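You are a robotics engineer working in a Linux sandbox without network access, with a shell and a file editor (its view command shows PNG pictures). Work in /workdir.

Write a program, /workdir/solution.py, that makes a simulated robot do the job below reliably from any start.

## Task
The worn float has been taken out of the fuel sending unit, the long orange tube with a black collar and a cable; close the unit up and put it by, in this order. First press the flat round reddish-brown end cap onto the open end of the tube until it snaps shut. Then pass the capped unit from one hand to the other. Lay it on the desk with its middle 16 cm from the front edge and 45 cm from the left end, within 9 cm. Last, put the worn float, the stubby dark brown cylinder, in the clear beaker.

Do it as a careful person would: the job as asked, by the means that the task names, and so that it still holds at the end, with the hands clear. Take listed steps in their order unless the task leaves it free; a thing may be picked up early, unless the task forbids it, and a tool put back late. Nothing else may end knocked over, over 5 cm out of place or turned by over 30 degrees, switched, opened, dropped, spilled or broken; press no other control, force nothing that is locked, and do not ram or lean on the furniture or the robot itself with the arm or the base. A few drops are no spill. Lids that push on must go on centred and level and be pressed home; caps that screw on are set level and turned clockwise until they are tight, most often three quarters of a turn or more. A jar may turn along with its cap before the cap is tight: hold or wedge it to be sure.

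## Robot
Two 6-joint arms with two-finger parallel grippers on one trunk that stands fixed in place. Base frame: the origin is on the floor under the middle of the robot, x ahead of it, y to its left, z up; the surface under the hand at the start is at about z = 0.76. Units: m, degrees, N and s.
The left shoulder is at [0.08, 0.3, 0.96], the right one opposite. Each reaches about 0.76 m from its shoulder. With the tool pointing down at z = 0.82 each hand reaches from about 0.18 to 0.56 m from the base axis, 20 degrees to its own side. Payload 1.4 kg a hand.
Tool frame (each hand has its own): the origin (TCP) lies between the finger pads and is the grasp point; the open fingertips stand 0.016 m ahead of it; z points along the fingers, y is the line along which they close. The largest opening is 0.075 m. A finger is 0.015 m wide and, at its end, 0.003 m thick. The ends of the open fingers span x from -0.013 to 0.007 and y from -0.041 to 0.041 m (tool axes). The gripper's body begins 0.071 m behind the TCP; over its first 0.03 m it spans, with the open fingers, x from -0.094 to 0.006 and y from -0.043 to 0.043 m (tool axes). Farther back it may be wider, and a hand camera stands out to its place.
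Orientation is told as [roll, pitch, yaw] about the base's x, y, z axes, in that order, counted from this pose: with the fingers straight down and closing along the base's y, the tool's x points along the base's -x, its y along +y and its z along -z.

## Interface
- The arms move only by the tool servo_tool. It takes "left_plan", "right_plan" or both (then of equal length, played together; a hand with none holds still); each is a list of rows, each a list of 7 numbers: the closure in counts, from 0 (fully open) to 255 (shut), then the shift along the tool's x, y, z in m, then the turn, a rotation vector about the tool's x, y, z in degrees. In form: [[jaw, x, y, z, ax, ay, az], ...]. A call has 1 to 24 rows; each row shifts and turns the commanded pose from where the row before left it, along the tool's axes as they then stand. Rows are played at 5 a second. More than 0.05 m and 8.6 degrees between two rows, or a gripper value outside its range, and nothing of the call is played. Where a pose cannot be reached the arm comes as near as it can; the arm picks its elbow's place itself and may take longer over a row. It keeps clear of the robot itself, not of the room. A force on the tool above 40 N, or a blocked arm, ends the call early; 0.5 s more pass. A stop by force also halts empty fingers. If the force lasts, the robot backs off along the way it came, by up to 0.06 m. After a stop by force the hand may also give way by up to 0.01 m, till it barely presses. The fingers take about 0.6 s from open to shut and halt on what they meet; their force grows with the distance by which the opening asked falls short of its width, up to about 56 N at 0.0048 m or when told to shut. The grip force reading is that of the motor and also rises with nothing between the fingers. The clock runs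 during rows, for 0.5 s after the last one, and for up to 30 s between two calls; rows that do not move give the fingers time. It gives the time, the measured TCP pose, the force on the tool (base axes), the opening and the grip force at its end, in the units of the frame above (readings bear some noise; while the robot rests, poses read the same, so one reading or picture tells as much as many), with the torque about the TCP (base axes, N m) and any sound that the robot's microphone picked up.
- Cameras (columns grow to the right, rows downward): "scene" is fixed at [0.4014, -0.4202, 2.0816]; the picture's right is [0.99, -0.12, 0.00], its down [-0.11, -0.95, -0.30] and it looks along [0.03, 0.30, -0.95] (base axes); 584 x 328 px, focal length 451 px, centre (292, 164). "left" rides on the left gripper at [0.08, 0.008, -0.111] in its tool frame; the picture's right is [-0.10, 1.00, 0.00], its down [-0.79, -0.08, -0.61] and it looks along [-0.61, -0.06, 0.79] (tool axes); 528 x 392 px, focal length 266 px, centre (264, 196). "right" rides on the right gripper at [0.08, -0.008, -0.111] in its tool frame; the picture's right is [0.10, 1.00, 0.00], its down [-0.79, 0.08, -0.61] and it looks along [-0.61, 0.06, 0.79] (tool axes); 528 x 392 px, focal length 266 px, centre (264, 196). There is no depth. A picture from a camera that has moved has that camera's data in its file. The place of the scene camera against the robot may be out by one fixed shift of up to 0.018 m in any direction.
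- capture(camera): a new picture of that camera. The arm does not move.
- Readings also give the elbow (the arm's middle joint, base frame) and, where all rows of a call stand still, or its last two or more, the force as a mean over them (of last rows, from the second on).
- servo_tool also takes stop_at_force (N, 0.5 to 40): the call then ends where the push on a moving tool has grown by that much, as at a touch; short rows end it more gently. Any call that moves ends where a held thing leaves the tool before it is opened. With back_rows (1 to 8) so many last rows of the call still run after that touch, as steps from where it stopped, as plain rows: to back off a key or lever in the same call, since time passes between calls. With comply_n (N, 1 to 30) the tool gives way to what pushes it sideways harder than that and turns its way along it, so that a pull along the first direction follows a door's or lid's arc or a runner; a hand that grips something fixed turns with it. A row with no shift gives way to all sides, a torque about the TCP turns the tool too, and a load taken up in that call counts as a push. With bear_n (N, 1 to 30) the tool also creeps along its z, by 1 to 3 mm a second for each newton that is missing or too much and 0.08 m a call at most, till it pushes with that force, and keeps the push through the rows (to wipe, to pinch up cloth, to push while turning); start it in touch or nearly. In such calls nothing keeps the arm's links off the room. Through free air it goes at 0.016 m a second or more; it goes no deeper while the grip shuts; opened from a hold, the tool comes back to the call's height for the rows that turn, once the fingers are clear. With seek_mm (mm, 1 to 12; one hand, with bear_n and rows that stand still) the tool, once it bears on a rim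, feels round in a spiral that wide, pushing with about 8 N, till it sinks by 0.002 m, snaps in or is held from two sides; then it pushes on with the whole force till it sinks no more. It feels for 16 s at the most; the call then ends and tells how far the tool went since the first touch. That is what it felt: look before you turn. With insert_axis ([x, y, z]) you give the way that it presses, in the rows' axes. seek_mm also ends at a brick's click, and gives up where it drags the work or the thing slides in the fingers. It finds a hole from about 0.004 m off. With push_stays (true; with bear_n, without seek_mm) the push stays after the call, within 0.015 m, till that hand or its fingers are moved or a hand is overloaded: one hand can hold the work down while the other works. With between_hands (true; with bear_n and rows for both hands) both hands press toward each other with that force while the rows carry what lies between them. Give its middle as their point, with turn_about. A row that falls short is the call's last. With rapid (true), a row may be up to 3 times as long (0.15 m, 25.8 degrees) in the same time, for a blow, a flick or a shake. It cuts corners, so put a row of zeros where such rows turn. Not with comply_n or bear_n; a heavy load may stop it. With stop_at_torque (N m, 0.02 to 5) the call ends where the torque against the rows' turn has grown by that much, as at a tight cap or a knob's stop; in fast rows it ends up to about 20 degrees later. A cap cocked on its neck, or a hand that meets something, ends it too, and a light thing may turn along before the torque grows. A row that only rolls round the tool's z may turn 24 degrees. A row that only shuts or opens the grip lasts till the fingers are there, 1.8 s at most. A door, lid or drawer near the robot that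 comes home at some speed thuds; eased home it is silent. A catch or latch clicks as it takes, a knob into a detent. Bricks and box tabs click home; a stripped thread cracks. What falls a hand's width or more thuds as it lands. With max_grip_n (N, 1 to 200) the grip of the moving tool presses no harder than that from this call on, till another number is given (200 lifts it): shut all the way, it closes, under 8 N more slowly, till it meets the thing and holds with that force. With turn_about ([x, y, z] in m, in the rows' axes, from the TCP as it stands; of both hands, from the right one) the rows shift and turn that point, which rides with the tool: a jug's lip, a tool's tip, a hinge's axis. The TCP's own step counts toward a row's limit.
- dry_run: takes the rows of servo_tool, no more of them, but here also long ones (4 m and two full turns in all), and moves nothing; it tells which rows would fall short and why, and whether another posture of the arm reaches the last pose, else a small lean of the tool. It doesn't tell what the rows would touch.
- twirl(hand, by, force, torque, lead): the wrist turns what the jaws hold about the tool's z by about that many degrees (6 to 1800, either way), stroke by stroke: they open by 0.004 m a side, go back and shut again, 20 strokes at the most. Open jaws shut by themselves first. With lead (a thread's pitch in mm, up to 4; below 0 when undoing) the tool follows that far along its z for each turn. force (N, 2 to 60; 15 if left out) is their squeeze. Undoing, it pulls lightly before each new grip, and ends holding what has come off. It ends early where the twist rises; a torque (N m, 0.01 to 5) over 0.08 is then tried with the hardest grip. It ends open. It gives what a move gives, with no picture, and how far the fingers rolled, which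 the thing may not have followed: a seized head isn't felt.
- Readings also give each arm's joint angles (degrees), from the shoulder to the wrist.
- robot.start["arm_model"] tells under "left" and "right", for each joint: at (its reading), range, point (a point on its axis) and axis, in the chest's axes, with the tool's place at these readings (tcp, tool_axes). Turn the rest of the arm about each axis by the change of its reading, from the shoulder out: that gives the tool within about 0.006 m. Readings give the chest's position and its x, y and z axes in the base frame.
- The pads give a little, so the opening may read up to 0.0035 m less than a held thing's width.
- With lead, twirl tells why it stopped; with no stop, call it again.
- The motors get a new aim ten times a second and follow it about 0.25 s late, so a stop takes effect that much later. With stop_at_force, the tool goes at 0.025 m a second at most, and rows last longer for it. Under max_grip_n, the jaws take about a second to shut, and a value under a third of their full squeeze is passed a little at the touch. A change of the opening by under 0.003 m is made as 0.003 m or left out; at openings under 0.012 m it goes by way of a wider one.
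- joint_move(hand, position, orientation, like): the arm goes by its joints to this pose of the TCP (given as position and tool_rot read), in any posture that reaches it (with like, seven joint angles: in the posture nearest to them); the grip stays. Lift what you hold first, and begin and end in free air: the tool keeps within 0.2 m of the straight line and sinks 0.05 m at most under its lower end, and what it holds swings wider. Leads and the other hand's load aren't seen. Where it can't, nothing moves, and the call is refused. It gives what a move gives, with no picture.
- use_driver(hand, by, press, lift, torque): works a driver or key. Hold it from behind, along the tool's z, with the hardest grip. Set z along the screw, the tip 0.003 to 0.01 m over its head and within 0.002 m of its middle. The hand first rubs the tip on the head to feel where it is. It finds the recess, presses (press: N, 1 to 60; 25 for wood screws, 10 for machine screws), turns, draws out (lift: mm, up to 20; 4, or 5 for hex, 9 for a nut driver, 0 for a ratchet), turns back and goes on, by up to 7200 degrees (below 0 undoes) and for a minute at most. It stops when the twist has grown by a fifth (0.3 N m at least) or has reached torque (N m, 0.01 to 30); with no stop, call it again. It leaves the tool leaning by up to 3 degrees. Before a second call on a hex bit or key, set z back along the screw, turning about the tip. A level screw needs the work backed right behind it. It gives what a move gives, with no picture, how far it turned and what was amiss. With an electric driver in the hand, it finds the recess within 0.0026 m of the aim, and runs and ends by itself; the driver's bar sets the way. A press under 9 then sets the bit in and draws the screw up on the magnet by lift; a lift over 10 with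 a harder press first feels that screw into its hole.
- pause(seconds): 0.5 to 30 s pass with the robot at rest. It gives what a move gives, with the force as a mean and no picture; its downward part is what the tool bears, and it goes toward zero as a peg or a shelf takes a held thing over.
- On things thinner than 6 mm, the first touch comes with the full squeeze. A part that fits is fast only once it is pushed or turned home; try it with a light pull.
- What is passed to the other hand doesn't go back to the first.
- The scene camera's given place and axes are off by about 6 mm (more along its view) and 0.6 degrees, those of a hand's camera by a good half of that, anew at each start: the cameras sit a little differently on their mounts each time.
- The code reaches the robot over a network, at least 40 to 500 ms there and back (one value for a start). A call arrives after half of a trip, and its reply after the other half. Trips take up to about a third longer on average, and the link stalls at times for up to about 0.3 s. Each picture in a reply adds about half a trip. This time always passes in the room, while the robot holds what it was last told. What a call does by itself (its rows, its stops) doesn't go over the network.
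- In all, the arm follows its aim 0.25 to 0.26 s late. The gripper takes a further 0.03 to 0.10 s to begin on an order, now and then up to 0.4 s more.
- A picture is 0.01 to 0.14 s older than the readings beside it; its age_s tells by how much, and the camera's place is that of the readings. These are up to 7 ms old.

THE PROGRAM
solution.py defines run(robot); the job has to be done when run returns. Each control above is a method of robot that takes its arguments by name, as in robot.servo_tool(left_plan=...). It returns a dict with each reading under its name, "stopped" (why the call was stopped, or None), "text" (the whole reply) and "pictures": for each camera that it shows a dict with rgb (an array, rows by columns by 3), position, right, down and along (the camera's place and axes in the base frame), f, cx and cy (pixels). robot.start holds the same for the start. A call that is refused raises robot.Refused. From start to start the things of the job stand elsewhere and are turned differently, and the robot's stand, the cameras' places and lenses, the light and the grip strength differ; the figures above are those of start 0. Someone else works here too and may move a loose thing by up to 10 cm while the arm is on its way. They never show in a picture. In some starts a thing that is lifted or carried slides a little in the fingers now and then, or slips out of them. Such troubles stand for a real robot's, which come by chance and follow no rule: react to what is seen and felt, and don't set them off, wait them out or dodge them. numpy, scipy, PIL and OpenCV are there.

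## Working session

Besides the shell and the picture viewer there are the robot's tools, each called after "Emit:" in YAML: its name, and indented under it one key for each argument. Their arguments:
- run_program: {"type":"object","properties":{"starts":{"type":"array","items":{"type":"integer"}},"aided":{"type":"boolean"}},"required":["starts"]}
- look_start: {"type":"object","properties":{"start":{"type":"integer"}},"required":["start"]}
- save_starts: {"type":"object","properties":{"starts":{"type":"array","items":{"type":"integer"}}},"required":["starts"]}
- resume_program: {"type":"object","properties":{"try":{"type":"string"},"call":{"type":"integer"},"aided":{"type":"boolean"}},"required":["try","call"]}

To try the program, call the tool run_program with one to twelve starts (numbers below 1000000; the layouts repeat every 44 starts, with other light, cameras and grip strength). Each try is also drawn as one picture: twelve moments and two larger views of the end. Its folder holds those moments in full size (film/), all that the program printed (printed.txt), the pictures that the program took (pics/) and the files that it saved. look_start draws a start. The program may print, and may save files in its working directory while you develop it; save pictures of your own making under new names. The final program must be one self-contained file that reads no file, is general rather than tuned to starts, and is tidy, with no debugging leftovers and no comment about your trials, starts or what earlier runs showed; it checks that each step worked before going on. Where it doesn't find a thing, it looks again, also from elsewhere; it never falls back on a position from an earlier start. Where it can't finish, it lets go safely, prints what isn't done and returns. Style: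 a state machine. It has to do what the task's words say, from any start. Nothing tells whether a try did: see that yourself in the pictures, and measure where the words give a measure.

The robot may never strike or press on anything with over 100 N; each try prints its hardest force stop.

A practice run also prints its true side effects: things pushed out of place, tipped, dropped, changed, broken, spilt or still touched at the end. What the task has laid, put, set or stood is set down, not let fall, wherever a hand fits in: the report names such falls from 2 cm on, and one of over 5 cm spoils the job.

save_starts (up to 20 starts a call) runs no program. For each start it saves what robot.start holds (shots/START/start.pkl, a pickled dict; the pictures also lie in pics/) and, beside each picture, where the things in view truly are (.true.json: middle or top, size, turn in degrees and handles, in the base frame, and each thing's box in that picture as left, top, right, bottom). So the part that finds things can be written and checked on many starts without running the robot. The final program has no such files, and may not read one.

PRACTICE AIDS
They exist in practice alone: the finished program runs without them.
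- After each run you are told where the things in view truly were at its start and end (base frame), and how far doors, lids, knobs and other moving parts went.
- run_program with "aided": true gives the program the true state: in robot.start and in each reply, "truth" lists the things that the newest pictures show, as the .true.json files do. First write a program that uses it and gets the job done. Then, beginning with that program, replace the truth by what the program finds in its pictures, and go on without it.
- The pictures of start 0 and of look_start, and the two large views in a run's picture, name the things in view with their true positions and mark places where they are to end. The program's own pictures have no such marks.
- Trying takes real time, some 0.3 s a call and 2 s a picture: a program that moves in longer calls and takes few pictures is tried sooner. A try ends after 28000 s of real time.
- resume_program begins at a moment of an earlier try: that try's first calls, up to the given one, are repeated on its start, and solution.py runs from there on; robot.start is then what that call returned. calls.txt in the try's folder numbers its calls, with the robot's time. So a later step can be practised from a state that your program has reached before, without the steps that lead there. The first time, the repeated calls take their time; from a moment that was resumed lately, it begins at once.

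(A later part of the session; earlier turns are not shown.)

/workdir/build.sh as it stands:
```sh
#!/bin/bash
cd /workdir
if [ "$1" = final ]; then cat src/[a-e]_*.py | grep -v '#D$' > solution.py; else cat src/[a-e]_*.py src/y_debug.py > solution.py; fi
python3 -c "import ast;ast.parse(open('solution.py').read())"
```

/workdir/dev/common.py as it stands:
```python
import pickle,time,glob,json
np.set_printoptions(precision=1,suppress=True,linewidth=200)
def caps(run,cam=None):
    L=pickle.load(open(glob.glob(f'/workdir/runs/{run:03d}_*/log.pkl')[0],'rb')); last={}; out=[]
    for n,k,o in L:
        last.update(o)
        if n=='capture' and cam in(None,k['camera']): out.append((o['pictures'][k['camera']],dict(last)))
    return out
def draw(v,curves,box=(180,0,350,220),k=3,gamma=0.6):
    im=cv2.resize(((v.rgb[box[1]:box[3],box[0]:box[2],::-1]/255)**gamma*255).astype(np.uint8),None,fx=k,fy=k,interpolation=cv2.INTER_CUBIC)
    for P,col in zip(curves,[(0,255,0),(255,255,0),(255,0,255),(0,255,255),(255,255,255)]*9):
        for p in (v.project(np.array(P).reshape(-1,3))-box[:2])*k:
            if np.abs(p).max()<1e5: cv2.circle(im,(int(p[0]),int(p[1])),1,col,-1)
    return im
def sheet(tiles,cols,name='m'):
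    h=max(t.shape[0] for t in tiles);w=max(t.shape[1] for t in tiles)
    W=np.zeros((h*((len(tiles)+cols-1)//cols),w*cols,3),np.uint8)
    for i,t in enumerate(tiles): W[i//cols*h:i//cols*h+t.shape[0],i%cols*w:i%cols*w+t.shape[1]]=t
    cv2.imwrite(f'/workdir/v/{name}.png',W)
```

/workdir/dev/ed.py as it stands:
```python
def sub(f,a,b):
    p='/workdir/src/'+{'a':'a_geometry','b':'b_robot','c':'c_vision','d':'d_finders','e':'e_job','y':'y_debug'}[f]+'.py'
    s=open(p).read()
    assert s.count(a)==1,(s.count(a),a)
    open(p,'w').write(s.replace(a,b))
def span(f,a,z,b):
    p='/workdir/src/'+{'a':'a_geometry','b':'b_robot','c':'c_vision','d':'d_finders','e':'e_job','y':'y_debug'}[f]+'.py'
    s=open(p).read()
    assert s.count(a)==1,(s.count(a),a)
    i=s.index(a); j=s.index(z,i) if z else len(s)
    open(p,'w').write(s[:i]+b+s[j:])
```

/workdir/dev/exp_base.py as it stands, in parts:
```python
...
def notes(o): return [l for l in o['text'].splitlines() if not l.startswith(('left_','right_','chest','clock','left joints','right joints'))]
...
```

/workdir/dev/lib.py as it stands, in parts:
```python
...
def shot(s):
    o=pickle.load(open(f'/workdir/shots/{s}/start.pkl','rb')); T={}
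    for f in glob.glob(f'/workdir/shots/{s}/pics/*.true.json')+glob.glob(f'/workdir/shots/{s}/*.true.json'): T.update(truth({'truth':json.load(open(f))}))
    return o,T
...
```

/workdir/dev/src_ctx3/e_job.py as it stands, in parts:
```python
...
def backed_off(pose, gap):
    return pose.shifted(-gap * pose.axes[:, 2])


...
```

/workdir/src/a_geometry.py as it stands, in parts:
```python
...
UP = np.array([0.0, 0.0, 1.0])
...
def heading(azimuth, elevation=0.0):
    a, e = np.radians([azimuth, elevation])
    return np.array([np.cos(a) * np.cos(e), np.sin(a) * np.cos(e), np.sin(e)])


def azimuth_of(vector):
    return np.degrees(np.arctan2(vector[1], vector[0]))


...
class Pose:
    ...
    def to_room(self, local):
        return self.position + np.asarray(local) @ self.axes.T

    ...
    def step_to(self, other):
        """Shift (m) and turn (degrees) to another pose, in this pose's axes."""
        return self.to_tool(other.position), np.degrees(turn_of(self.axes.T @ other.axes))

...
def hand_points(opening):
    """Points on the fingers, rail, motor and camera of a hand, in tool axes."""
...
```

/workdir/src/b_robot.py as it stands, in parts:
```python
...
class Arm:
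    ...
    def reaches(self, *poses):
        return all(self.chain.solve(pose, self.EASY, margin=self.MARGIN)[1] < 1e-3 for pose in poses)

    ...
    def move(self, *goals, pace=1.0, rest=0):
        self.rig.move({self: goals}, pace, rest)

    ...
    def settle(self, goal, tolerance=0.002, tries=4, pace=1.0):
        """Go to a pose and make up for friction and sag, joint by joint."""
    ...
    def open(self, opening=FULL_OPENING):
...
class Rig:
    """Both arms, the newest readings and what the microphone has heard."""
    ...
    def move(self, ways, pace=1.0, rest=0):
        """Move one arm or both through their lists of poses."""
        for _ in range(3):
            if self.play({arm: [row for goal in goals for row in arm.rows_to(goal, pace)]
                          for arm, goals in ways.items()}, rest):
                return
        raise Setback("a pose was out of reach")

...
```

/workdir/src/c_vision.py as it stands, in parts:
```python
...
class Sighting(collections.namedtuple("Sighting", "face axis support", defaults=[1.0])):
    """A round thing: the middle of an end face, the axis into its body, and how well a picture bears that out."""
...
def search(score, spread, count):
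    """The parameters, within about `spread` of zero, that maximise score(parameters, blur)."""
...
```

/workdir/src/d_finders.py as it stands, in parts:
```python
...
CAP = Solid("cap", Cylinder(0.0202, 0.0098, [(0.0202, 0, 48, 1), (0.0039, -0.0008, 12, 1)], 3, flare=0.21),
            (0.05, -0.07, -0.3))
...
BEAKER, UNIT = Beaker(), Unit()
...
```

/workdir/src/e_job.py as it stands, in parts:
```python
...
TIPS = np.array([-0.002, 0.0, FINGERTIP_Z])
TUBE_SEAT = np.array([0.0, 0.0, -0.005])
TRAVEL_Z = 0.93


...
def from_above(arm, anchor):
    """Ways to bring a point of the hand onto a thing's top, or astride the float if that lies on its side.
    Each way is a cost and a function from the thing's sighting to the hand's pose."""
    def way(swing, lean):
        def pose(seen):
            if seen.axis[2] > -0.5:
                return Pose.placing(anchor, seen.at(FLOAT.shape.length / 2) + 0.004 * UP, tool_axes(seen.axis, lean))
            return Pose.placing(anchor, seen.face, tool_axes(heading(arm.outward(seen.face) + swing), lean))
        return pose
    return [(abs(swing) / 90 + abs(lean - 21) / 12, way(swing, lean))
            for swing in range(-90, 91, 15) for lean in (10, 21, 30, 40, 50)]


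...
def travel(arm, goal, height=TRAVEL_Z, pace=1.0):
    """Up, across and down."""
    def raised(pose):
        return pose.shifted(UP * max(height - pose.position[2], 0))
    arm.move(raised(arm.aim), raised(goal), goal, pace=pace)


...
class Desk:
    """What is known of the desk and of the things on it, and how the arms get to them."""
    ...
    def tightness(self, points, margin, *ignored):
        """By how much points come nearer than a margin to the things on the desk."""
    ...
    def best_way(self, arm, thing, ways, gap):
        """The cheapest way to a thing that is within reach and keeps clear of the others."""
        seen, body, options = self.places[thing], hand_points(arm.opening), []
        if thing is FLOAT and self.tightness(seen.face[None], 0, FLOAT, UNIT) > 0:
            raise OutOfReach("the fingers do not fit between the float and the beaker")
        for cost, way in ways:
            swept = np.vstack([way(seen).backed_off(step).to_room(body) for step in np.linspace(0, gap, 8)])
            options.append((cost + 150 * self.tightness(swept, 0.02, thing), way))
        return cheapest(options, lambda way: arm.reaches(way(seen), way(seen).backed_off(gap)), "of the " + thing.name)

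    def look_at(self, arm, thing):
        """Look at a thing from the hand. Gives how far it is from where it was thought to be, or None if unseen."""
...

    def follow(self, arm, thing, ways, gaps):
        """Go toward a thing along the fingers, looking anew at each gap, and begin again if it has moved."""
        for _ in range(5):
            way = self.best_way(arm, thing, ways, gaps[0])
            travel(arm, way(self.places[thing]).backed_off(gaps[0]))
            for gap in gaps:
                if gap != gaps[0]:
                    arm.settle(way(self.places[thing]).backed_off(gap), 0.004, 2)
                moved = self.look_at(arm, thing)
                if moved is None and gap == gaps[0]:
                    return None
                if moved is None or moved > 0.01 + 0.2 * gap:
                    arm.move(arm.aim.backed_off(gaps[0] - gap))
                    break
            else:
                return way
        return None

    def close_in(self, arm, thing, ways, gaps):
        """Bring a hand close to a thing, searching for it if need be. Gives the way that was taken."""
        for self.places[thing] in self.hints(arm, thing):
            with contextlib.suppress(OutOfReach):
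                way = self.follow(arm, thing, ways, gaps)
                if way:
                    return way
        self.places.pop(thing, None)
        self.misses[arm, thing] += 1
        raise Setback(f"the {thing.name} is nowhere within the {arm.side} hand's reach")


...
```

View /workdir/v/m.png

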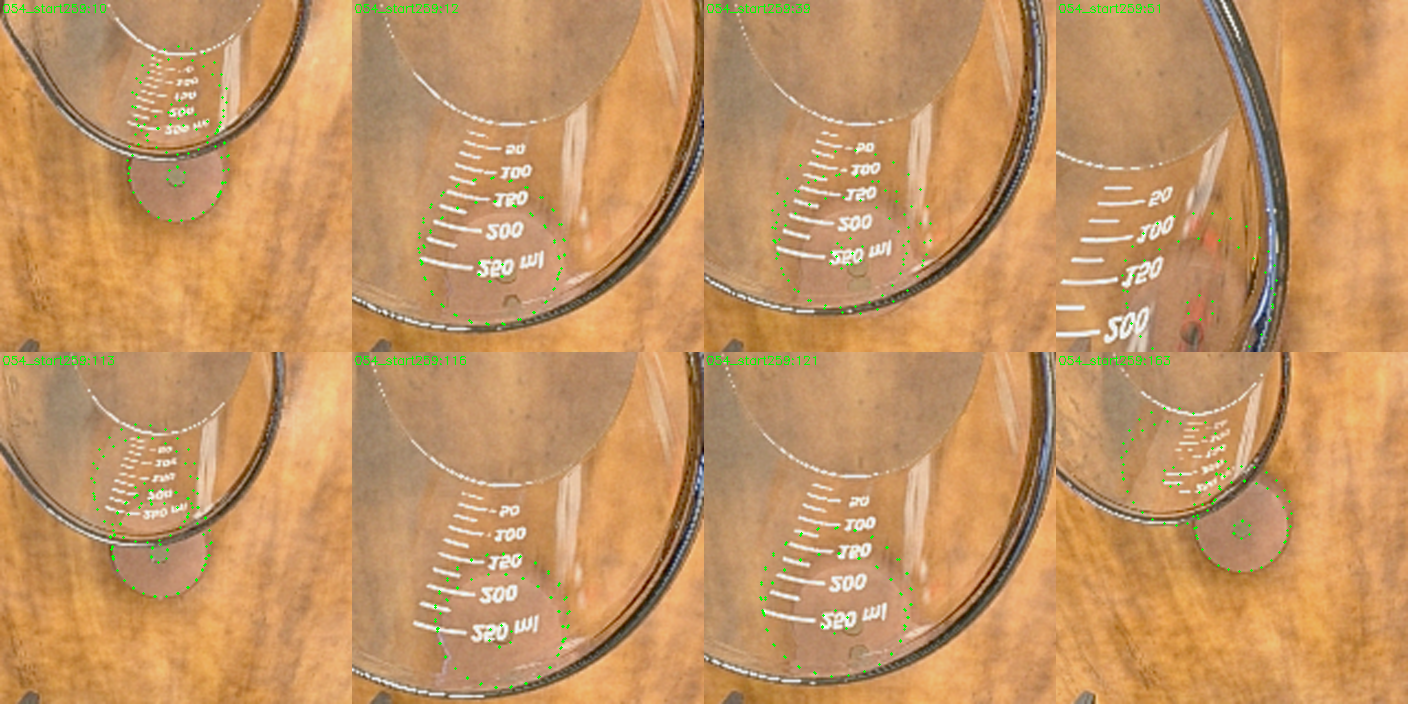

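```bash
cd /workdir && python3 - <<'E'
exec(open('dev/ed.py').read())
sub('e',"TUBE_SEAT = np.array([0.0, 0.0, -0.005])\n","TUBE_SEAT = np.array([0.0, 0.0, -0.005])\nLENS = np.array([0.08, 0.0, -0.111])\n")
sub('e','''        """The cheapest way to a thing that is within reach and keeps clear of the others."""''','''        """The cheapest way to a thing that is within reach and keeps the hand and its sight clear of the others."""''')
sub('e',"""            options.append((cost + 150 * self.tightness(swept, 0.02, thing), way))
""","""            sight = way(seen).to_room(np.linspace(LENS, TIPS, 12))
            hindrance = 150 * self.tightness(swept, 0.02, thing) + 60 * self.tightness(sight, 0.015, thing)
            options.append((cost + hindrance, way))
""")
span('e',"    def follow(self","    def close_in",'''    def follow(self, arm, thing, ways, gaps):
        """Go toward a thing along the fingers, looking anew at each gap. Begin again if it has moved, and from
        another side if it is lost from sight."""
        for _ in range(5):
            way = self.best_way(arm, thing, ways, gaps[0])
            travel(arm, way(self.places[thing]).backed_off(gaps[0]))
            for gap in gaps:
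                if gap != gaps[0]:
                    arm.settle(way(self.places[thing]).backed_off(gap), 0.004, 2)
                moved = self.look_at(arm, thing)
                if moved is None and gap == gaps[0]:
                    return None
                if moved is None:
                    ways = [(cost + (np.linalg.norm(arm.aim.step_to(other(self.places[thing]))[1]) < 25), other)
                            for cost, other in ways]
                if moved is None or moved > 0.01 + 0.2 * gap:
                    arm.move(arm.aim.backed_off(gaps[0] - gap))
                    break
            else:
                return way
        return None

''')
E
./build.sh; cat > dev/ways.py <<'E'
exec(open('/workdir/dev/lib.py').read())
def note(*a): pass
exec(open('/workdir/src/e_job.py').read())
class R: pass
r=R(); r.start=shot(100)[0]; rig=Rig(r); desk=Desk(rig); arm=rig.right
import sys
def show(thing,opening,places):
    desk.places=places; rig.reading['right_grip_width']=opening
    seen=places[thing]; body=hand_points(opening); rows=[]
    combos=[(s,l) for s in range(-90,91,15) for l in (10,21,30,40,50)]
    for (s,l),(cost,way) in zip(combos,from_above(arm,TIPS)):
        swept = np.vstack([way(seen).backed_off(step).to_room(body) for step in np.linspace(0, .14, 8)])
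        sight = way(seen).to_room(np.linspace(LENS, TIPS, 12))
        a,b=desk.tightness(swept,.02,thing),desk.tightness(sight,.015,thing)
        rows.append((round(cost+150*a+60*b,2),s,l,round(a*1e3),round(b*1e3),round(cost+150*a,2),arm.reaches(way(seen),way(seen).backed_off(.14))))
    print(' new',*[tuple(map(float,x)) for x in sorted(rows) if x[-1]][:3]); print(' old',*[tuple(map(float,x)) for x in sorted(rows,key=lambda x:x[5]) if x[-1]][:1])
S=lambda x,y,t:Sighting(np.array([x,y,t.level]),-UP)
show(CAP,.064,{CAP:S(.428,-.068,CAP),BEAKER:S(.4185,-.1313,BEAKER)})
show(CAP,.064,{CAP:S(.4289,-.0593,CAP),BEAKER:S(.4185,-.1313,BEAKER)})
for a in range(0,360,30):
    print(a); h=heading(a)*.075
    show(CAP,.064,{CAP:S(.44,-.05,CAP),BEAKER:S(.44+h[0],-.05+h[1],BEAKER)})
E
python3 dev/ways.py
```

```text
 new (5.26, 30.0, 10.0, 16.0, 28.0, 3.6, 1.0) (5.32, 15.0, 10.0, 23.0, 13.0, 4.54, 1.0) (5.51, 60.0, 10.0, 12.0, 35.0, 3.39, 1.0)
 old (5.58, 45.0, 10.0, 12.0, 40.0, 3.21, 1.0)
 new (3.98, 30.0, 10.0, 8.0, 26.0, 2.44, 1.0) (4.14, 15.0, 10.0, 17.0, 9.0, 3.63, 1.0) (4.33, 45.0, 10.0, 7.0, 32.0, 2.42, 1.0)
 old (4.33, 45.0, 10.0, 7.0, 32.0, 2.42, 1.0)
0
 new (1.52, -30.0, 30.0, 3.0, 0.0, 1.52, 1.0) (1.68, -15.0, 30.0, 5.0, 0.0, 1.68, 1.0) (1.75, -15.0, 40.0, 0.0, 0.0, 1.75, 1.0)
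 old (1.52, -30.0, 30.0, 3.0, 0.0, 1.52, 1.0)
30
 new (1.19, 0.0, 30.0, 3.0, 0.0, 1.19, 1.0) (1.58, 0.0, 40.0, 0.0, 0.0, 1.58, 1.0) (1.68, -15.0, 30.0, 5.0, 0.0, 1.68, 1.0)
 old (1.19, 0.0, 30.0, 3.0, 0.0, 1.19, 1.0)
60
 new (1.52, 30.0, 30.0, 3.0, 0.0, 1.52, 1.0) (1.68, 15.0, 30.0, 5.0, 0.0, 1.68, 1.0) (1.75, 0.0, 40.0, 1.0, 0.0, 1.75, 1.0)
 old (1.52, 30.0, 30.0, 3.0, 0.0, 1.52, 1.0)
90
 new (1.86, 60.0, 30.0, 3.0, 0.0, 1.86, 1.0) (2.01, 45.0, 30.0, 5.0, 0.0, 2.01, 1.0) (2.08, 30.0, 40.0, 1.0, 0.0, 2.08, 1.0)
 old (1.86, 60.0, 30.0, 3.0, 0.0, 1.86, 1.0)
120
 new (2.35, 75.0, 30.0, 5.0, 0.0, 2.35, 1.0) (2.41, 60.0, 40.0, 1.0, 0.0, 2.41, 1.0) (2.42, 75.0, 40.0, 0.0, 0.0, 2.42, 1.0)
 old (2.35, 75.0, 30.0, 5.0, 0.0, 2.35, 1.0)
150
 new (3.02, 75.0, 40.0, 4.0, 0.0, 3.02, 1.0) (3.25, 75.0, 50.0, 0.0, 0.0, 3.25, 1.0) (3.97, -45.0, 10.0, 7.0, 25.0, 2.48, 1.0)
 old (3.97, -45.0, 10.0, 7.0, 25.0, 2.48, 1.0)
180
 new (3.64, -15.0, 10.0, 7.0, 25.0, 2.15, 1.0) (3.64, 0.0, 10.0, 15.0, 8.0, 3.17, 1.0) (4.01, -30.0, 10.0, 6.0, 30.0, 2.22, 1.0)
 old (3.64, -15.0, 10.0, 7.0, 25.0, 2.15, 1.0)
210
 new (3.64, 15.0, 10.0, 7.0, 25.0, 2.15, 1.0) (3.68, 0.0, 10.0, 6.0, 30.0, 1.89, 1.0) (3.78, -30.0, 10.0, 11.0, 16.0, 2.85, 1.0)
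 old (3.68, 0.0, 10.0, 6.0, 30.0, 1.89, 1.0)
240
 new (3.44, 0.0, 10.0, 11.0, 16.0, 2.51, 1.0) (3.97, 45.0, 10.0, 7.0, 25.0, 2.48, 1.0) (3.99, 15.0, 10.0, 7.0, 30.0, 2.2, 1.0)
 old (3.99, 15.0, 10.0, 7.0, 30.0, 2.2, 1.0)
270
 new (3.62, -75.0, 50.0, 2.0, 0.0, 3.62, 1.0) (3.78, 30.0, 10.0, 11.0, 16.0, 2.85, 1.0) (3.91, -75.0, 40.0, 10.0, 0.0, 3.91, 1.0)
 old (4.32, 45.0, 10.0, 7.0, 30.0, 2.53, 1.0)
300
 new (2.35, -75.0, 30.0, 5.0, 0.0, 2.35, 1.0) (2.41, -60.0, 40.0, 1.0, 0.0, 2.41, 1.0) (2.42, -75.0, 40.0, 0.0, 0.0, 2.42, 1.0)
 old (2.35, -75.0, 30.0, 5.0, 0.0, 2.35, 1.0)
330
 new (1.86, -60.0, 30.0, 3.0, 0.0, 1.86, 1.0) (2.01, -45.0, 30.0, 5.0, 0.0, 2.01, 1.0) (2.08, -45.0, 40.0, 0.0, 0.0, 2.08, 1.0)
 old (1.86, -60.0, 30.0, 3.0, 0.0, 1.86, 1.0)
```

```bash
cd /workdir && grep -n "cap in right" -B8 runs/054_start259/notes.txt | head -30 | cut -c1-190; grep -n "push\|mouth" runs/054_start259/notes.txt | cut -c1-190; python3 - <<'E'
import glob,re,numpy as np
np.set_printoptions(precision=1,suppress=True)
for name in ('cap','float'):
    D=[];L=[]
    for d in sorted(glob.glob('runs/04[4-9]_*')+glob.glob('runs/054_*')+glob.glob('runs/03[6-9]_*')):
        try: N=open(d+'/notes.txt').read().splitlines()
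        except: continue
        for i,l in enumerate(N):
            if f' {name} in ' in l and all(f'close {name} <' in x for x in N[i-3:i]):
                P=[np.array(re.search(r'<\[(.*?)\]',x)[1].split(),float) for x in N[i-3:i]]
                D.append(P[2]-P[0]); ax=np.array(re.search(r'\] \[(.*?)\]',l)[1].split(),float); L.append(round(np.degrees(np.arcsin(ax[0])))); break
    D=np.array(D); h=np.linalg.norm(D[:,:2],axis=1)
    print(name,len(D),D.mean(0),D.std(0),np.percentile(h,[50,80,95,100]),sorted(L))
E
```

```text
161-[450] close cap None None
162-[453] close cap <[427.5 -69.1 768.6] [-0.024 0.072 -0.997] 0.74> [-0.043 -0.272 1.061]
163-[456] close cap None None
164-[459] close cap <[428.2 -69.6 768.4] [-0.04 0.055 -0.998] 0.71> [ 0.623 -0.467 -0.188]
165-[462] close cap None None
166-[465] close cap <[428.3 -69.1 767.2] [-0.032 0.052 -0.998] 0.74> [ 0.1 0.468 -1.26 ]
167-[468] close cap <[431.7 -67.8 764.1] [-0.042 0.075 -0.996] 0.65> [ 3.5 1.3 -3.1]
168-[471] close cap <[434.2 -69. 763.8] [ 0.034 0.047 -0.998] 0.65> [ 2.4 -1.2 -0.3]
169:[481] cap in right 0.0438 <[-1.2 -0.5 9.2] [0.161 0.047 0.986] 0.91> was <[-2.4 -2.7 13.2] [ 0.118 -0.032 0.992] 0.65>
--
173-[483] STATE take_unit
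174-[486] close unit <[576.5 158.1 802.1] [-0.959 0.235 -0.156] 0.84> [ 25.9 -12.9 5.4]
175-[488] close unit <[570.3 158. 802.5] [-0.962 0.239 -0.131] 0.84> [-6.3 -0. 0.4]
176-[490] close unit <[566.9 157.9 802.6] [-0.961 0.231 -0.149] 0.87> [-3.4 -0.1 0.1]
177-[496] unit in left 0.0429 <[-57.1 -0.4 7. ] [ 0.975 0.004 -0.223] 0.75> was <[-58.1 -0.2 6.7] [ 0.978 0.001 -0.21 ] 0.87>
178-[496] STATE brace_unit
179-[496] brace <[380. 75. 976.] [ 0.419 0.726 -0.545] 1.00>
180-[500] STATE line_up_cap
181:[503] cap in right 0.0437 <[-0.6 -0.5 9.5] [0.168 0.041 0.985] 0.85> was <[-1.2 -0.5 9.2] [0.161 0.047 0.986] 0.91>
182-[503] mouth <[404.9 74.1 978.7] [ 0.355 0.786 -0.506] 0.85> moved [ -8.7 -21.6 8.4] off [ -9.3 -17.7 79.4] [-3.1 7.6]
183:[506] cap in right 0.0437 <[-0.3 -0.7 8.6] [0.177 0.036 0.984] 0.79> was <[-0.6 -0.5 9.5] [0.168 0.041 0.985] 0.85>
184-[506] mouth <[404. 70.7 978.2] [ 0.303 0.788 -0.536] 0.72> moved [ 2.2 -0.6 -2.7] off [ 1.4 0.8 30.3] [1.2 5.1]
185:[511] cap in right 0.0437 <[ 0.1 -0.6 8.4] [0.18 0.033 0.983] 0.80> was <[-0.3 -0.7 8.6] [0.177 0.036 0.984] 0.79>
186-[511] mouth <[402.9 67.5 981.7] [ 0.299 0.781 -0.548] 0.90> moved [ 0.9 -1.2 -7.4] off [ 0.3 0. 22.8] [2.7 5.1]
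187:[513] cap in right 0.0437 <[-0.6 -1.4 8.4] [0.178 0.035 0.983] 0.80> was <[ 0.1 -0.6 8.4] [0.18 0.033 0.983] 0.80>
182:[503] mouth <[404.9 74.1 978.7] [ 0.355 0.786 -0.506] 0.85> moved [ -8.7 -21.6 8.4] off [ -9.3 -17.7 79.4] [-3.1 7.6]
184:[506] mouth <[404. 70.7 978.2] [ 0.303 0.788 -0.536] 0.72> moved [ 2.2 -0.6 -2.7] off [ 1.4 0.8 30.3] [1.2 5.1]
186:[511] mouth <[402.9 67.5 981.7] [ 0.299 0.781 -0.548] 0.90> moved [ 0.9 -1.2 -7.4] off [ 0.3 0. 22.8] [2.7 5.1]
188:[513] mouth <[404.1 66.3 981.8] [ 0.298 0.775 -0.557] 0.90> moved [ 0.3 -1.6 -0.7] off [ 1.4 -1.3 31.4] [0.2 1.3]
190:[522] mouth <[403.6 66.4 981.6] [ 0.297 0.777 -0.555] 0.91> moved [0.2 0.5 0. ] off [2.8 0.8 6.6] [-0.1 2.1]
191:[524] mouth <[403.3 66.6 981.7] [ 0.296 0.776 -0.556] 0.96> moved [-0.1 0.4 -0. ] off [0.5 0.4 5.9] [-0.2 2.1]
192:[529] mouth <[403.5 66.5 981.7] [ 0.297 0.777 -0.555] 0.97> moved [-0. -0.3 -0. ] off [ 0.6 -0.5 3.4] [-0.4 1.9]
195:[530] push 3 [470.5 227.5 852.6] [394.3 50.1 990.8]
196:[532] push 6 [470.9 226.5 853.4] [393.9 50.5 990.5]
197:[533] push 9 [470.7 225.4 853.5] [393.5 50.2 989.5]
198:[534] push 12 [470.4 224.3 854.1] [393.3 50.5 989.4]
200:[535] push 15 [470.2 222.9 854.7] [393.3 50.8 988.4] heard: snap
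cap 77 [0.7 1.1 0.1] [4.2 3.7 2. ] [ 5.   7.6  9.7 10.2] [9, 18, 19, 19, 19, 19, 19, 19, 19, 20, 20, 20, 20, 20, 20, 20, 20, 21, 21, 21, 21, 21, 21, 21, 21, 21, 21, 21, 22, 22, 22, 22, 22, 22, 22, 23, 23, 23, 23, 23, 23, 23, 23, 23, 23, 23, 23, 23, 23, 23, 23, 23, 23, 24, 24, 24, 24, 24, 24, 25, 25, 25, 25, 25, 25, 25, 25, 25, 25, 25, 26, 26, 26, 26, 27, 32, 43]
float 74 [-0.1  0.7  1.6] [4.6 3.6 2.8] [ 4.7  7.6 10.7 11.1] [-70, -68, 5, 9, 14, 14, 15, 15, 15, 15, 15, 16, 16, 16, 16, 16, 16, 16, 16, 17, 17, 17, 17, 17, 17, 17, 17, 17, 17, 18, 18, 18, 18, 18, 18, 19, 19, 19, 19, 19, 19, 19, 19, 19, 19, 19, 19, 19, 19, 19, 20, 20, 20, 20, 20, 20, 20, 20, 20, 20, 21, 21, 21, 21, 21, 22, 22, 22, 23, 23, 23, 24, 24, 28]
```

```bash
cd /workdir && python3 - <<'E'
exec(open('dev/ed.py').read())
sub('e',"for lean in (10, 21, 30, 40, 50)]","for lean in (0, 10, 21, 30, 40, 50)]")
E
sed -i 's/(10,21,30,40,50)/(0,10,21,30,40,50)/' dev/ways.py; python3 dev/ways.py; python3 - <<'E'
exec(open('/workdir/dev/lib.py').read())
import re
R=[]
for s in sorted(map(int,os.listdir('/workdir/shots'))):
    try: o,T=shot(s)
    except Exception: continue
    if all(k in T for k in ('lab beaker','sender end cap','old sender float')):
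        b,c,f=(np.array(T[k]['centre']) for k in ('lab beaker','sender end cap','old sender float'))
        R.append((round(np.linalg.norm((b-c)[:2])*1e3),round(azimuth_of(b-c))%360,round(np.linalg.norm((b-f)[:2])*1e3),round(azimuth_of(b-f))%360,s))
print(len(R)); print([(r[0],r[1],r[4]) for r in sorted(R)[:14]]); print([r[2:] for r in sorted(R,key=lambda r:r[2])[:20]])
E
```

```text
 new (3.72, 30.0, 0.0, 2.0, 23.0, 2.35, 1.0) (4.02, 45.0, 0.0, 0.0, 30.0, 2.25, 1.0) (4.06, 60.0, 0.0, 0.0, 27.0, 2.42, 1.0)
 old (4.02, 45.0, 0.0, 0.0, 30.0, 2.25, 1.0)
 new (3.45, 75.0, 0.0, 0.0, 14.0, 2.58, 1.0) (3.51, 45.0, 0.0, 0.0, 21.0, 2.25, 1.0) (3.58, 60.0, 0.0, 0.0, 19.0, 2.42, 1.0)
 old (3.51, 45.0, 0.0, 0.0, 21.0, 2.25, 1.0)
0
 new (1.52, -30.0, 30.0, 3.0, 0.0, 1.52, 1.0) (1.68, -15.0, 30.0, 5.0, 0.0, 1.68, 1.0) (1.75, -15.0, 40.0, 0.0, 0.0, 1.75, 1.0)
 old (1.52, -30.0, 30.0, 3.0, 0.0, 1.52, 1.0)
30
 new (1.19, 0.0, 30.0, 3.0, 0.0, 1.19, 1.0) (1.58, 0.0, 40.0, 0.0, 0.0, 1.58, 1.0) (1.68, -15.0, 30.0, 5.0, 0.0, 1.68, 1.0)
 old (1.19, 0.0, 30.0, 3.0, 0.0, 1.19, 1.0)
60
 new (1.52, 30.0, 30.0, 3.0, 0.0, 1.52, 1.0) (1.68, 15.0, 30.0, 5.0, 0.0, 1.68, 1.0) (1.75, 0.0, 40.0, 1.0, 0.0, 1.75, 1.0)
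 old (1.52, 30.0, 30.0, 3.0, 0.0, 1.52, 1.0)
90
 new (1.86, 60.0, 30.0, 3.0, 0.0, 1.86, 1.0) (2.01, 45.0, 30.0, 5.0, 0.0, 2.01, 1.0) (2.08, 30.0, 40.0, 1.0, 0.0, 2.08, 1.0)
 old (1.86, 60.0, 30.0, 3.0, 0.0, 1.86, 1.0)
120
 new (2.35, 75.0, 30.0, 5.0, 0.0, 2.35, 1.0) (2.41, 60.0, 40.0, 1.0, 0.0, 2.41, 1.0) (2.42, 75.0, 40.0, 0.0, 0.0, 2.42, 1.0)
 old (2.35, 75.0, 30.0, 5.0, 0.0, 2.35, 1.0)
150
 new (3.02, 75.0, 40.0, 4.0, 0.0, 3.02, 1.0) (3.25, 75.0, 50.0, 0.0, 0.0, 3.25, 1.0) (3.5, -90.0, 0.0, 0.0, 12.0, 2.75, 1.0)
 old (3.97, -45.0, 10.0, 7.0, 25.0, 2.48, 1.0)
180
 new (3.5, -75.0, 0.0, 6.0, 0.0, 3.5, 1.0) (3.64, -15.0, 10.0, 7.0, 25.0, 2.15, 1.0) (3.64, 0.0, 10.0, 15.0, 8.0, 3.17, 1.0)
 old (3.64, -15.0, 10.0, 7.0, 25.0, 2.15, 1.0)
210
 new (3.64, 15.0, 10.0, 7.0, 25.0, 2.15, 1.0) (3.68, 0.0, 10.0, 6.0, 30.0, 1.89, 1.0) (3.78, -30.0, 10.0, 11.0, 16.0, 2.85, 1.0)
 old (3.68, 0.0, 10.0, 6.0, 30.0, 1.89, 1.0)
240
 new (3.44, 0.0, 10.0, 11.0, 16.0, 2.51, 1.0) (3.97, 45.0, 10.0, 7.0, 25.0, 2.48, 1.0) (3.99, 15.0, 10.0, 7.0, 30.0, 2.2, 1.0)
 old (3.99, 15.0, 10.0, 7.0, 30.0, 2.2, 1.0)
270
 new (3.22, 90.0, 0.0, 0.0, 8.0, 2.75, 1.0) (3.62, -75.0, 50.0, 2.0, 0.0, 3.62, 1.0) (3.72, 75.0, 0.0, 0.0, 19.0, 2.58, 1.0)
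 old (4.32, 45.0, 10.0, 7.0, 30.0, 2.53, 1.0)
300
 new (2.35, -75.0, 30.0, 5.0, 0.0, 2.35, 1.0) (2.41, -60.0, 40.0, 1.0, 0.0, 2.41, 1.0) (2.42, -75.0, 40.0, 0.0, 0.0, 2.42, 1.0)
 old (2.35, -75.0, 30.0, 5.0, 0.0, 2.35, 1.0)
330
 new (1.86, -60.0, 30.0, 3.0, 0.0, 1.86, 1.0) (2.01, -45.0, 30.0, 5.0, 0.0, 2.01, 1.0) (2.08, -45.0, 40.0, 0.0, 0.0, 2.08, 1.0)
 old (1.86, -60.0, 30.0, 3.0, 0.0, 1.86, 1.0)
118
[(75, 265, 39), (75, 265, 127), (94, 305, 4), (94, 305, 48), (94, 305, 136), (105, 298, 22), (105, 298, 110), (105, 298, 154), (107, 285, 43), (107, 285, 131), (117, 306, 5), (117, 306, 49), (117, 306, 137), (131, 277, 30)]
[(85, 273, 20), (85, 273, 108), (85, 273, 152), (91, 306, 28), (91, 306, 116), (91, 306, 160), (93, 7, 7), (93, 7, 51), (93, 7, 139), (96, 270, 17), (96, 344, 40), (96, 270, 105), (96, 344, 128), (96, 270, 149), (99, 324, 15), (99, 324, 59), (99, 324, 103), (99, 324, 147), (100, 230, 25), (100, 230, 113)]
```

```bash
cd /workdir && python3 - <<'E'
exec(open('dev/ed.py').read())
sub('e',"hindrance = 150 * self.tightness(swept, 0.02, thing) + 60 * self.tightness(sight, 0.015, thing)","hindrance = (150 * self.tightness(swept, 0.02, thing)) ** 2 + 60 * self.tightness(sight, 0.015, thing)")
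E
sed -i 's/cost+150\*a+60\*b/cost+(150*a)**2+60*b/' dev/ways.py; python3 dev/ways.py | grep -v old; ./build.sh
```

```text
 new (3.53, 30.0, 0.0, 2.0, 23.0, 2.35, 1.0) (4.02, 45.0, 0.0, 0.0, 30.0, 2.25, 1.0) (4.06, 60.0, 0.0, 0.0, 27.0, 2.42, 1.0)
 new (3.45, 75.0, 0.0, 0.0, 14.0, 2.58, 1.0) (3.51, 45.0, 0.0, 0.0, 21.0, 2.25, 1.0) (3.58, 60.0, 0.0, 0.0, 19.0, 2.42, 1.0)
0
 new (1.28, -30.0, 30.0, 3.0, 0.0, 1.52, 1.0) (1.5, -15.0, 30.0, 5.0, 0.0, 1.68, 1.0) (1.61, 0.0, 40.0, 1.0, 0.0, 1.75, 1.0)
30
 new (0.94, 0.0, 30.0, 3.0, 0.0, 1.19, 1.0) (1.5, -15.0, 30.0, 5.0, 0.0, 1.68, 1.0) (1.5, 15.0, 30.0, 5.0, 0.0, 1.68, 1.0)
60
 new (1.28, 30.0, 30.0, 3.0, 0.0, 1.52, 1.0) (1.5, 15.0, 30.0, 5.0, 0.0, 1.68, 1.0) (1.61, 0.0, 40.0, 1.0, 0.0, 1.75, 1.0)
90
 new (1.61, 60.0, 30.0, 3.0, 0.0, 1.86, 1.0) (1.83, 45.0, 30.0, 5.0, 0.0, 2.01, 1.0) (1.94, 30.0, 40.0, 1.0, 0.0, 2.08, 1.0)
120
 new (2.16, 75.0, 30.0, 5.0, 0.0, 2.35, 1.0) (2.28, 60.0, 40.0, 1.0, 0.0, 2.41, 1.0) (2.42, 75.0, 40.0, 0.0, 0.0, 2.42, 1.0)
150
 new (2.78, 75.0, 40.0, 4.0, 0.0, 3.02, 1.0) (3.25, 75.0, 50.0, 0.0, 0.0, 3.25, 1.0) (3.5, -90.0, 0.0, 0.0, 12.0, 2.75, 1.0)
180
 new (3.43, -75.0, 0.0, 6.0, 0.0, 3.5, 1.0) (3.71, -15.0, 10.0, 7.0, 25.0, 2.15, 1.0) (3.98, -30.0, 10.0, 6.0, 30.0, 2.22, 1.0)
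210
 new (3.65, 0.0, 10.0, 6.0, 30.0, 1.89, 1.0) (3.71, 15.0, 10.0, 7.0, 25.0, 2.15, 1.0) (4.12, -15.0, 10.0, 7.0, 30.0, 2.2, 1.0)
240
 new (3.98, 30.0, 10.0, 6.0, 30.0, 2.22, 1.0) (4.04, 45.0, 10.0, 7.0, 25.0, 2.48, 1.0) (4.12, 15.0, 10.0, 7.0, 30.0, 2.2, 1.0)
270
 new (3.22, 90.0, 0.0, 0.0, 8.0, 2.75, 1.0) (3.39, -75.0, 50.0, 2.0, 0.0, 3.62, 1.0) (3.72, 75.0, 0.0, 0.0, 19.0, 2.58, 1.0)
300
 new (2.16, -75.0, 30.0, 5.0, 0.0, 2.35, 1.0) (2.28, -60.0, 40.0, 1.0, 0.0, 2.41, 1.0) (2.42, -75.0, 40.0, 0.0, 0.0, 2.42, 1.0)
330
 new (1.61, -60.0, 30.0, 3.0, 0.0, 1.86, 1.0) (1.83, -45.0, 30.0, 5.0, 0.0, 2.01, 1.0) (1.94, -30.0, 40.0, 1.0, 0.0, 2.08, 1.0)
```

Emit:
run_program:
  starts: [259,303,347,284]

```text
start 259: the program ran to its end; ended at 445 s after 284 calls; force stops 0; side effects: none; picture: runs/055_start259/film.png
truly, at the start (base frame, m): fuel sending unit middle [0.48, 0.184, 0.794], turned -166.0 degrees; desk front top [0.408, -0.318, 0.76], turned -97.0 degrees; old sender float middle [0.315, -0.107, 0.775], turned -4.0 degrees; lab beaker middle [0.431, -0.145, 0.807], turned 176.0 degrees; sender connector middle [0.378, 0.156, 0.767], turned 60.0 degrees; connector latch middle [0.36, 0.148, 0.767], turned to -0.0 degrees (shut 0.0, open 14.0); sender end cap middle [0.437, -0.07, 0.765], turned -97.0 degrees; sender cable middle [0.531, 0.095, 0.782]; tester switch middle [0.656, -0.278, 0.814], turned to -10.0 degrees (shut -10.0, open 10.0); fuel gauge tester middle [0.686, -0.27, 0.795], turned -97.0 degrees; one amp fuse middle [0.662, -0.387, 0.767], turned -102.0 degrees; fuse dish middle [0.659, -0.412, 0.77], turned -97.0 degrees; smoked five amp fuse middle [0.656, -0.435, 0.767], turned -97.0 degrees; test probe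 middle [0.601, -0.077, 0.768], turned 101.0 degrees; test probe middle [0.625, -0.088, 0.768], turned 97.0 degrees; tester battery middle [0.733, -0.23, 0.796], turned -97.0 degrees
truly, at the end (base frame, m): fuel sending unit middle [0.472, 0.036, 0.794], turned -156.0 degrees; desk front top [0.408, -0.318, 0.76], turned -97.0 degrees; old sender float middle [0.366, -0.175, 0.786], turned 44.0 degrees; lab beaker middle [0.361, -0.182, 0.807], turned 176.0 degrees
truly, parts that move: connector latch turns from 0 (shut) to 14 (open) degrees: -0 at the start, -0 to -0 on the way, -0 at the end; tester switch turns from -10 (shut) to 10 (open) degrees: -10 at the start, -10 to -10 on the way, -10 at the end; multimeter dial turns from 0 (shut) to 135 (open) degrees: 0 at the start, 0 to 0 on the way, 0 at the end; keyboard tray slides from 0 (shut) to 280 (open) mm: 0 at the start, 0 to 0 on the way, 0 at the end
line_up_cap: the tube's mouth does not keep still
line_up_cap: the tube's mouth does not keep still
line_up_cap: the tube's mouth does not keep still
line_up_cap: the tube's mouth does not keep still
line_up_cap: the tube's mouth does not keep still
line_up_cap: the tube's mouth does not keep still

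start 303: the program ran to its end; ended at 289 s after 235 calls; force stops 0; side effects: none; picture: runs/055_start303/film.png
truly, at the start (base frame, m): fuel sending unit middle [0.48, 0.184, 0.794], turned -166.0 degrees; desk front top [0.408, -0.318, 0.76], turned -97.0 degrees; old sender float middle [0.315, -0.107, 0.775], turned -4.0 degrees; lab beaker middle [0.431, -0.145, 0.807], turned 176.0 degrees; sender connector middle [0.378, 0.156, 0.767], turned 60.0 degrees; connector latch middle [0.36, 0.148, 0.767], turned to -0.0 degrees (shut 0.0, open 14.0); sender end cap middle [0.437, -0.07, 0.765], turned -97.0 degrees; sender cable middle [0.531, 0.095, 0.782]; tester switch middle [0.656, -0.278, 0.814], turned to -10.0 degrees (shut -10.0, open 10.0); fuel gauge tester middle [0.686, -0.27, 0.795], turned -97.0 degrees; one amp fuse middle [0.662, -0.387, 0.767], turned -102.0 degrees; fuse dish middle [0.659, -0.412, 0.77], turned -97.0 degrees; test probe middle [0.601, -0.077, 0.768], turned 101.0 degrees; test probe middle [0.625, -0.088, 0.768], turned 97.0 degrees; tester battery middle [0.733, -0.23, 0.796], turned -97.0 degrees; red lead plug middle [0.716, -0.082, 0.797], turned -77.0 degrees
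truly, at the end (base frame, m): fuel sending unit middle [0.486, 0.182, 0.794], turned -167.0 degrees; desk front top [0.408, -0.318, 0.76], turned -97.0 degrees; old sender float middle [0.315, -0.107, 0.775], turned -4.0 degrees; lab beaker middle [0.431, -0.145, 0.807], turned 176.0 degrees; sender connector middle [0.378, 0.153, 0.767], turned 62.0 degrees
truly, parts that move: connector latch turns from 0 (shut) to 14 (open) degrees: -0 at the start, -0 to -0 on the way, -0 at the end; tester switch turns from -10 (shut) to 10 (open) degrees: -10 at the start, -10 to -10 on the way, -10 at the end; multimeter dial turns from 0 (shut) to 135 (open) degrees: 0 at the start, 0 to 0 on the way, 0 at the end; caliper slider slides from 0 (shut) to 150 (open) mm: 0 at the start, 0 to 0 on the way, 0 at the end
line_up_cap: the tube's mouth does not keep still
line_up_cap: the tube's mouth does not keep still
line_up_cap: the tube's mouth does not keep still
line_up_cap: the tube's mouth does not keep still
line_up_cap: the tube's mouth does not keep still
line_up_cap: the tube's mouth does not keep still
line_up_cap: the tube's mouth does not keep still
line_up_cap: the tube's mouth does not keep still
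Not done: press the cap onto the tube
Not done: pass the unit to the other hand
Not done: lay the unit at its place
Not done: put the float in the beaker

start 347: the program ran to its end; ended at 394 s after 225 calls; force stops 0; side effects: none; picture: runs/055_start347/film.png
truly, at the start (base frame, m): fuel sending unit middle [0.48, 0.184, 0.794], turned -166.0 degrees; desk front top [0.408, -0.318, 0.76], turned -97.0 degrees; old sender float middle [0.315, -0.107, 0.775], turned -4.0 degrees; lab beaker middle [0.431, -0.145, 0.807], turned 176.0 degrees; sender connector middle [0.378, 0.156, 0.767], turned 60.0 degrees; connector latch middle [0.36, 0.148, 0.767], turned to -0.0 degrees (shut 0.0, open 14.0); sender end cap middle [0.437, -0.07, 0.765], turned -97.0 degrees; fuse holder cap middle [0.652, -0.318, 0.821], turned -97.0 degrees; sender cable middle [0.531, 0.095, 0.782]; tester switch middle [0.656, -0.278, 0.814], turned to -10.0 degrees (shut -10.0, open 10.0); fuel gauge tester middle [0.686, -0.27, 0.795], turned -97.0 degrees; fuse dish middle [0.659, -0.412, 0.77], turned -97.0 degrees; test probe middle [0.601, -0.077, 0.768], turned 101.0 degrees; test probe middle [0.625, -0.088, 0.768], turned 97.0 degrees; tester battery middle [0.733, -0.23, 0.796], turned -97.0 degrees; red lead plug middle [0.716, -0.082, 0.797], turned -77.0 degrees
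truly, at the end (base frame, m): fuel sending unit middle [0.489, 0.183, 0.794], turned -168.0 degrees; desk front top [0.408, -0.318, 0.76], turned -97.0 degrees; old sender float middle [0.315, -0.107, 0.775], turned -4.0 degrees; lab beaker middle [0.431, -0.145, 0.807], turned 176.0 degrees; sender connector middle [0.378, 0.152, 0.767], turned 63.0 degrees
truly, parts that move: connector latch turns from 0 (shut) to 14 (open) degrees: -0 at the start, -0 to -0 on the way, -0 at the end; tester switch turns from -10 (shut) to 10 (open) degrees: -10 at the start, -10 to -10 on the way, -10 at the end; multimeter dial turns from 0 (shut) to 135 (open) degrees: 0 at the start, 0 to 0 on the way, 0 at the end; caliper slider slides from 0 (shut) to 150 (open) mm: 0 at the start, 0 to 0 on the way, 0 at the end
line_up_cap: the tube's mouth does not keep still
line_up_cap: the tube's mouth does not keep still
line_up_cap: the tube's mouth does not keep still
line_up_cap: the tube's mouth does not keep still
line_up_cap: the tube's mouth does not keep still
line_up_cap: the tube's mouth does not keep still
line_up_cap: the tube's mouth does not keep still
line_up_cap: the tube's mouth does not keep still
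Not done: press the cap onto the tube
Not done: pass the unit to the other hand
Not done: lay the unit at its place
Not done: put the float in the beaker

start 284: the program ran to its end; ended at 167 s after 133 calls; force stops 0; side effects: none; picture: runs/055_start284/film.png
truly, at the start (base frame, m): fuel sending unit middle [0.45, 0.31, 0.794], turned -153.0 degrees; desk front top [0.495, -0.195, 0.76], turned -83.0 degrees; old sender float middle [0.435, -0.05, 0.775], turned -170.0 degrees; lab beaker middle [0.439, -0.135, 0.807], turned -6.0 degrees; sender connector middle [0.357, 0.259, 0.767], turned 73.0 degrees; fuse holder cap middle [0.732, -0.139, 0.821], turned -83.0 degrees; sender end cap middle [0.466, 0.053, 0.765], turned -83.0 degrees; fuse dish middle [0.761, -0.229, 0.77], turned -83.0 degrees; tester switch middle [0.727, -0.099, 0.814], turned to -10.0 degrees (shut -10.0, open 10.0); fuel gauge tester middle [0.754, -0.084, 0.795], turned -83.0 degrees; sender cable middle [0.52, 0.235, 0.782]
truly, at the end (base frame, m): fuel sending unit middle [0.476, 0.159, 0.794], turned 130.0 degrees; desk front top [0.495, -0.195, 0.76], turned -83.0 degrees; old sender float middle [0.452, -0.126, 0.779], turned 72.0 degrees; lab beaker middle [0.44, -0.134, 0.807], turned -6.0 degrees; sender end cap middle [0.28, 0.17, 0.78], turned -91.0 degrees
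truly, parts that move: tester switch turns from -10 (shut) to 10 (open) degrees: -10 at the start, -10 to -10 on the way, -10 at the end; multimeter dial turns from 0 (shut) to 135 (open) degrees: 0 at the start, 0 to 0 on the way, 0 at the end; connector latch turns from 0 (shut) to 14 (open) degrees: -0 at the start, -0 to -0 on the way, -0 at the end; fuel gauge needle turns from 0 (shut) to 100 (open) degrees: -0 at the start, -0 to -0 on the way, -0 at the end; keyboard tray slides from 0 (shut) to 280 (open) mm: 0 at the start, 0 to 0 on the way, 0 at the end
```

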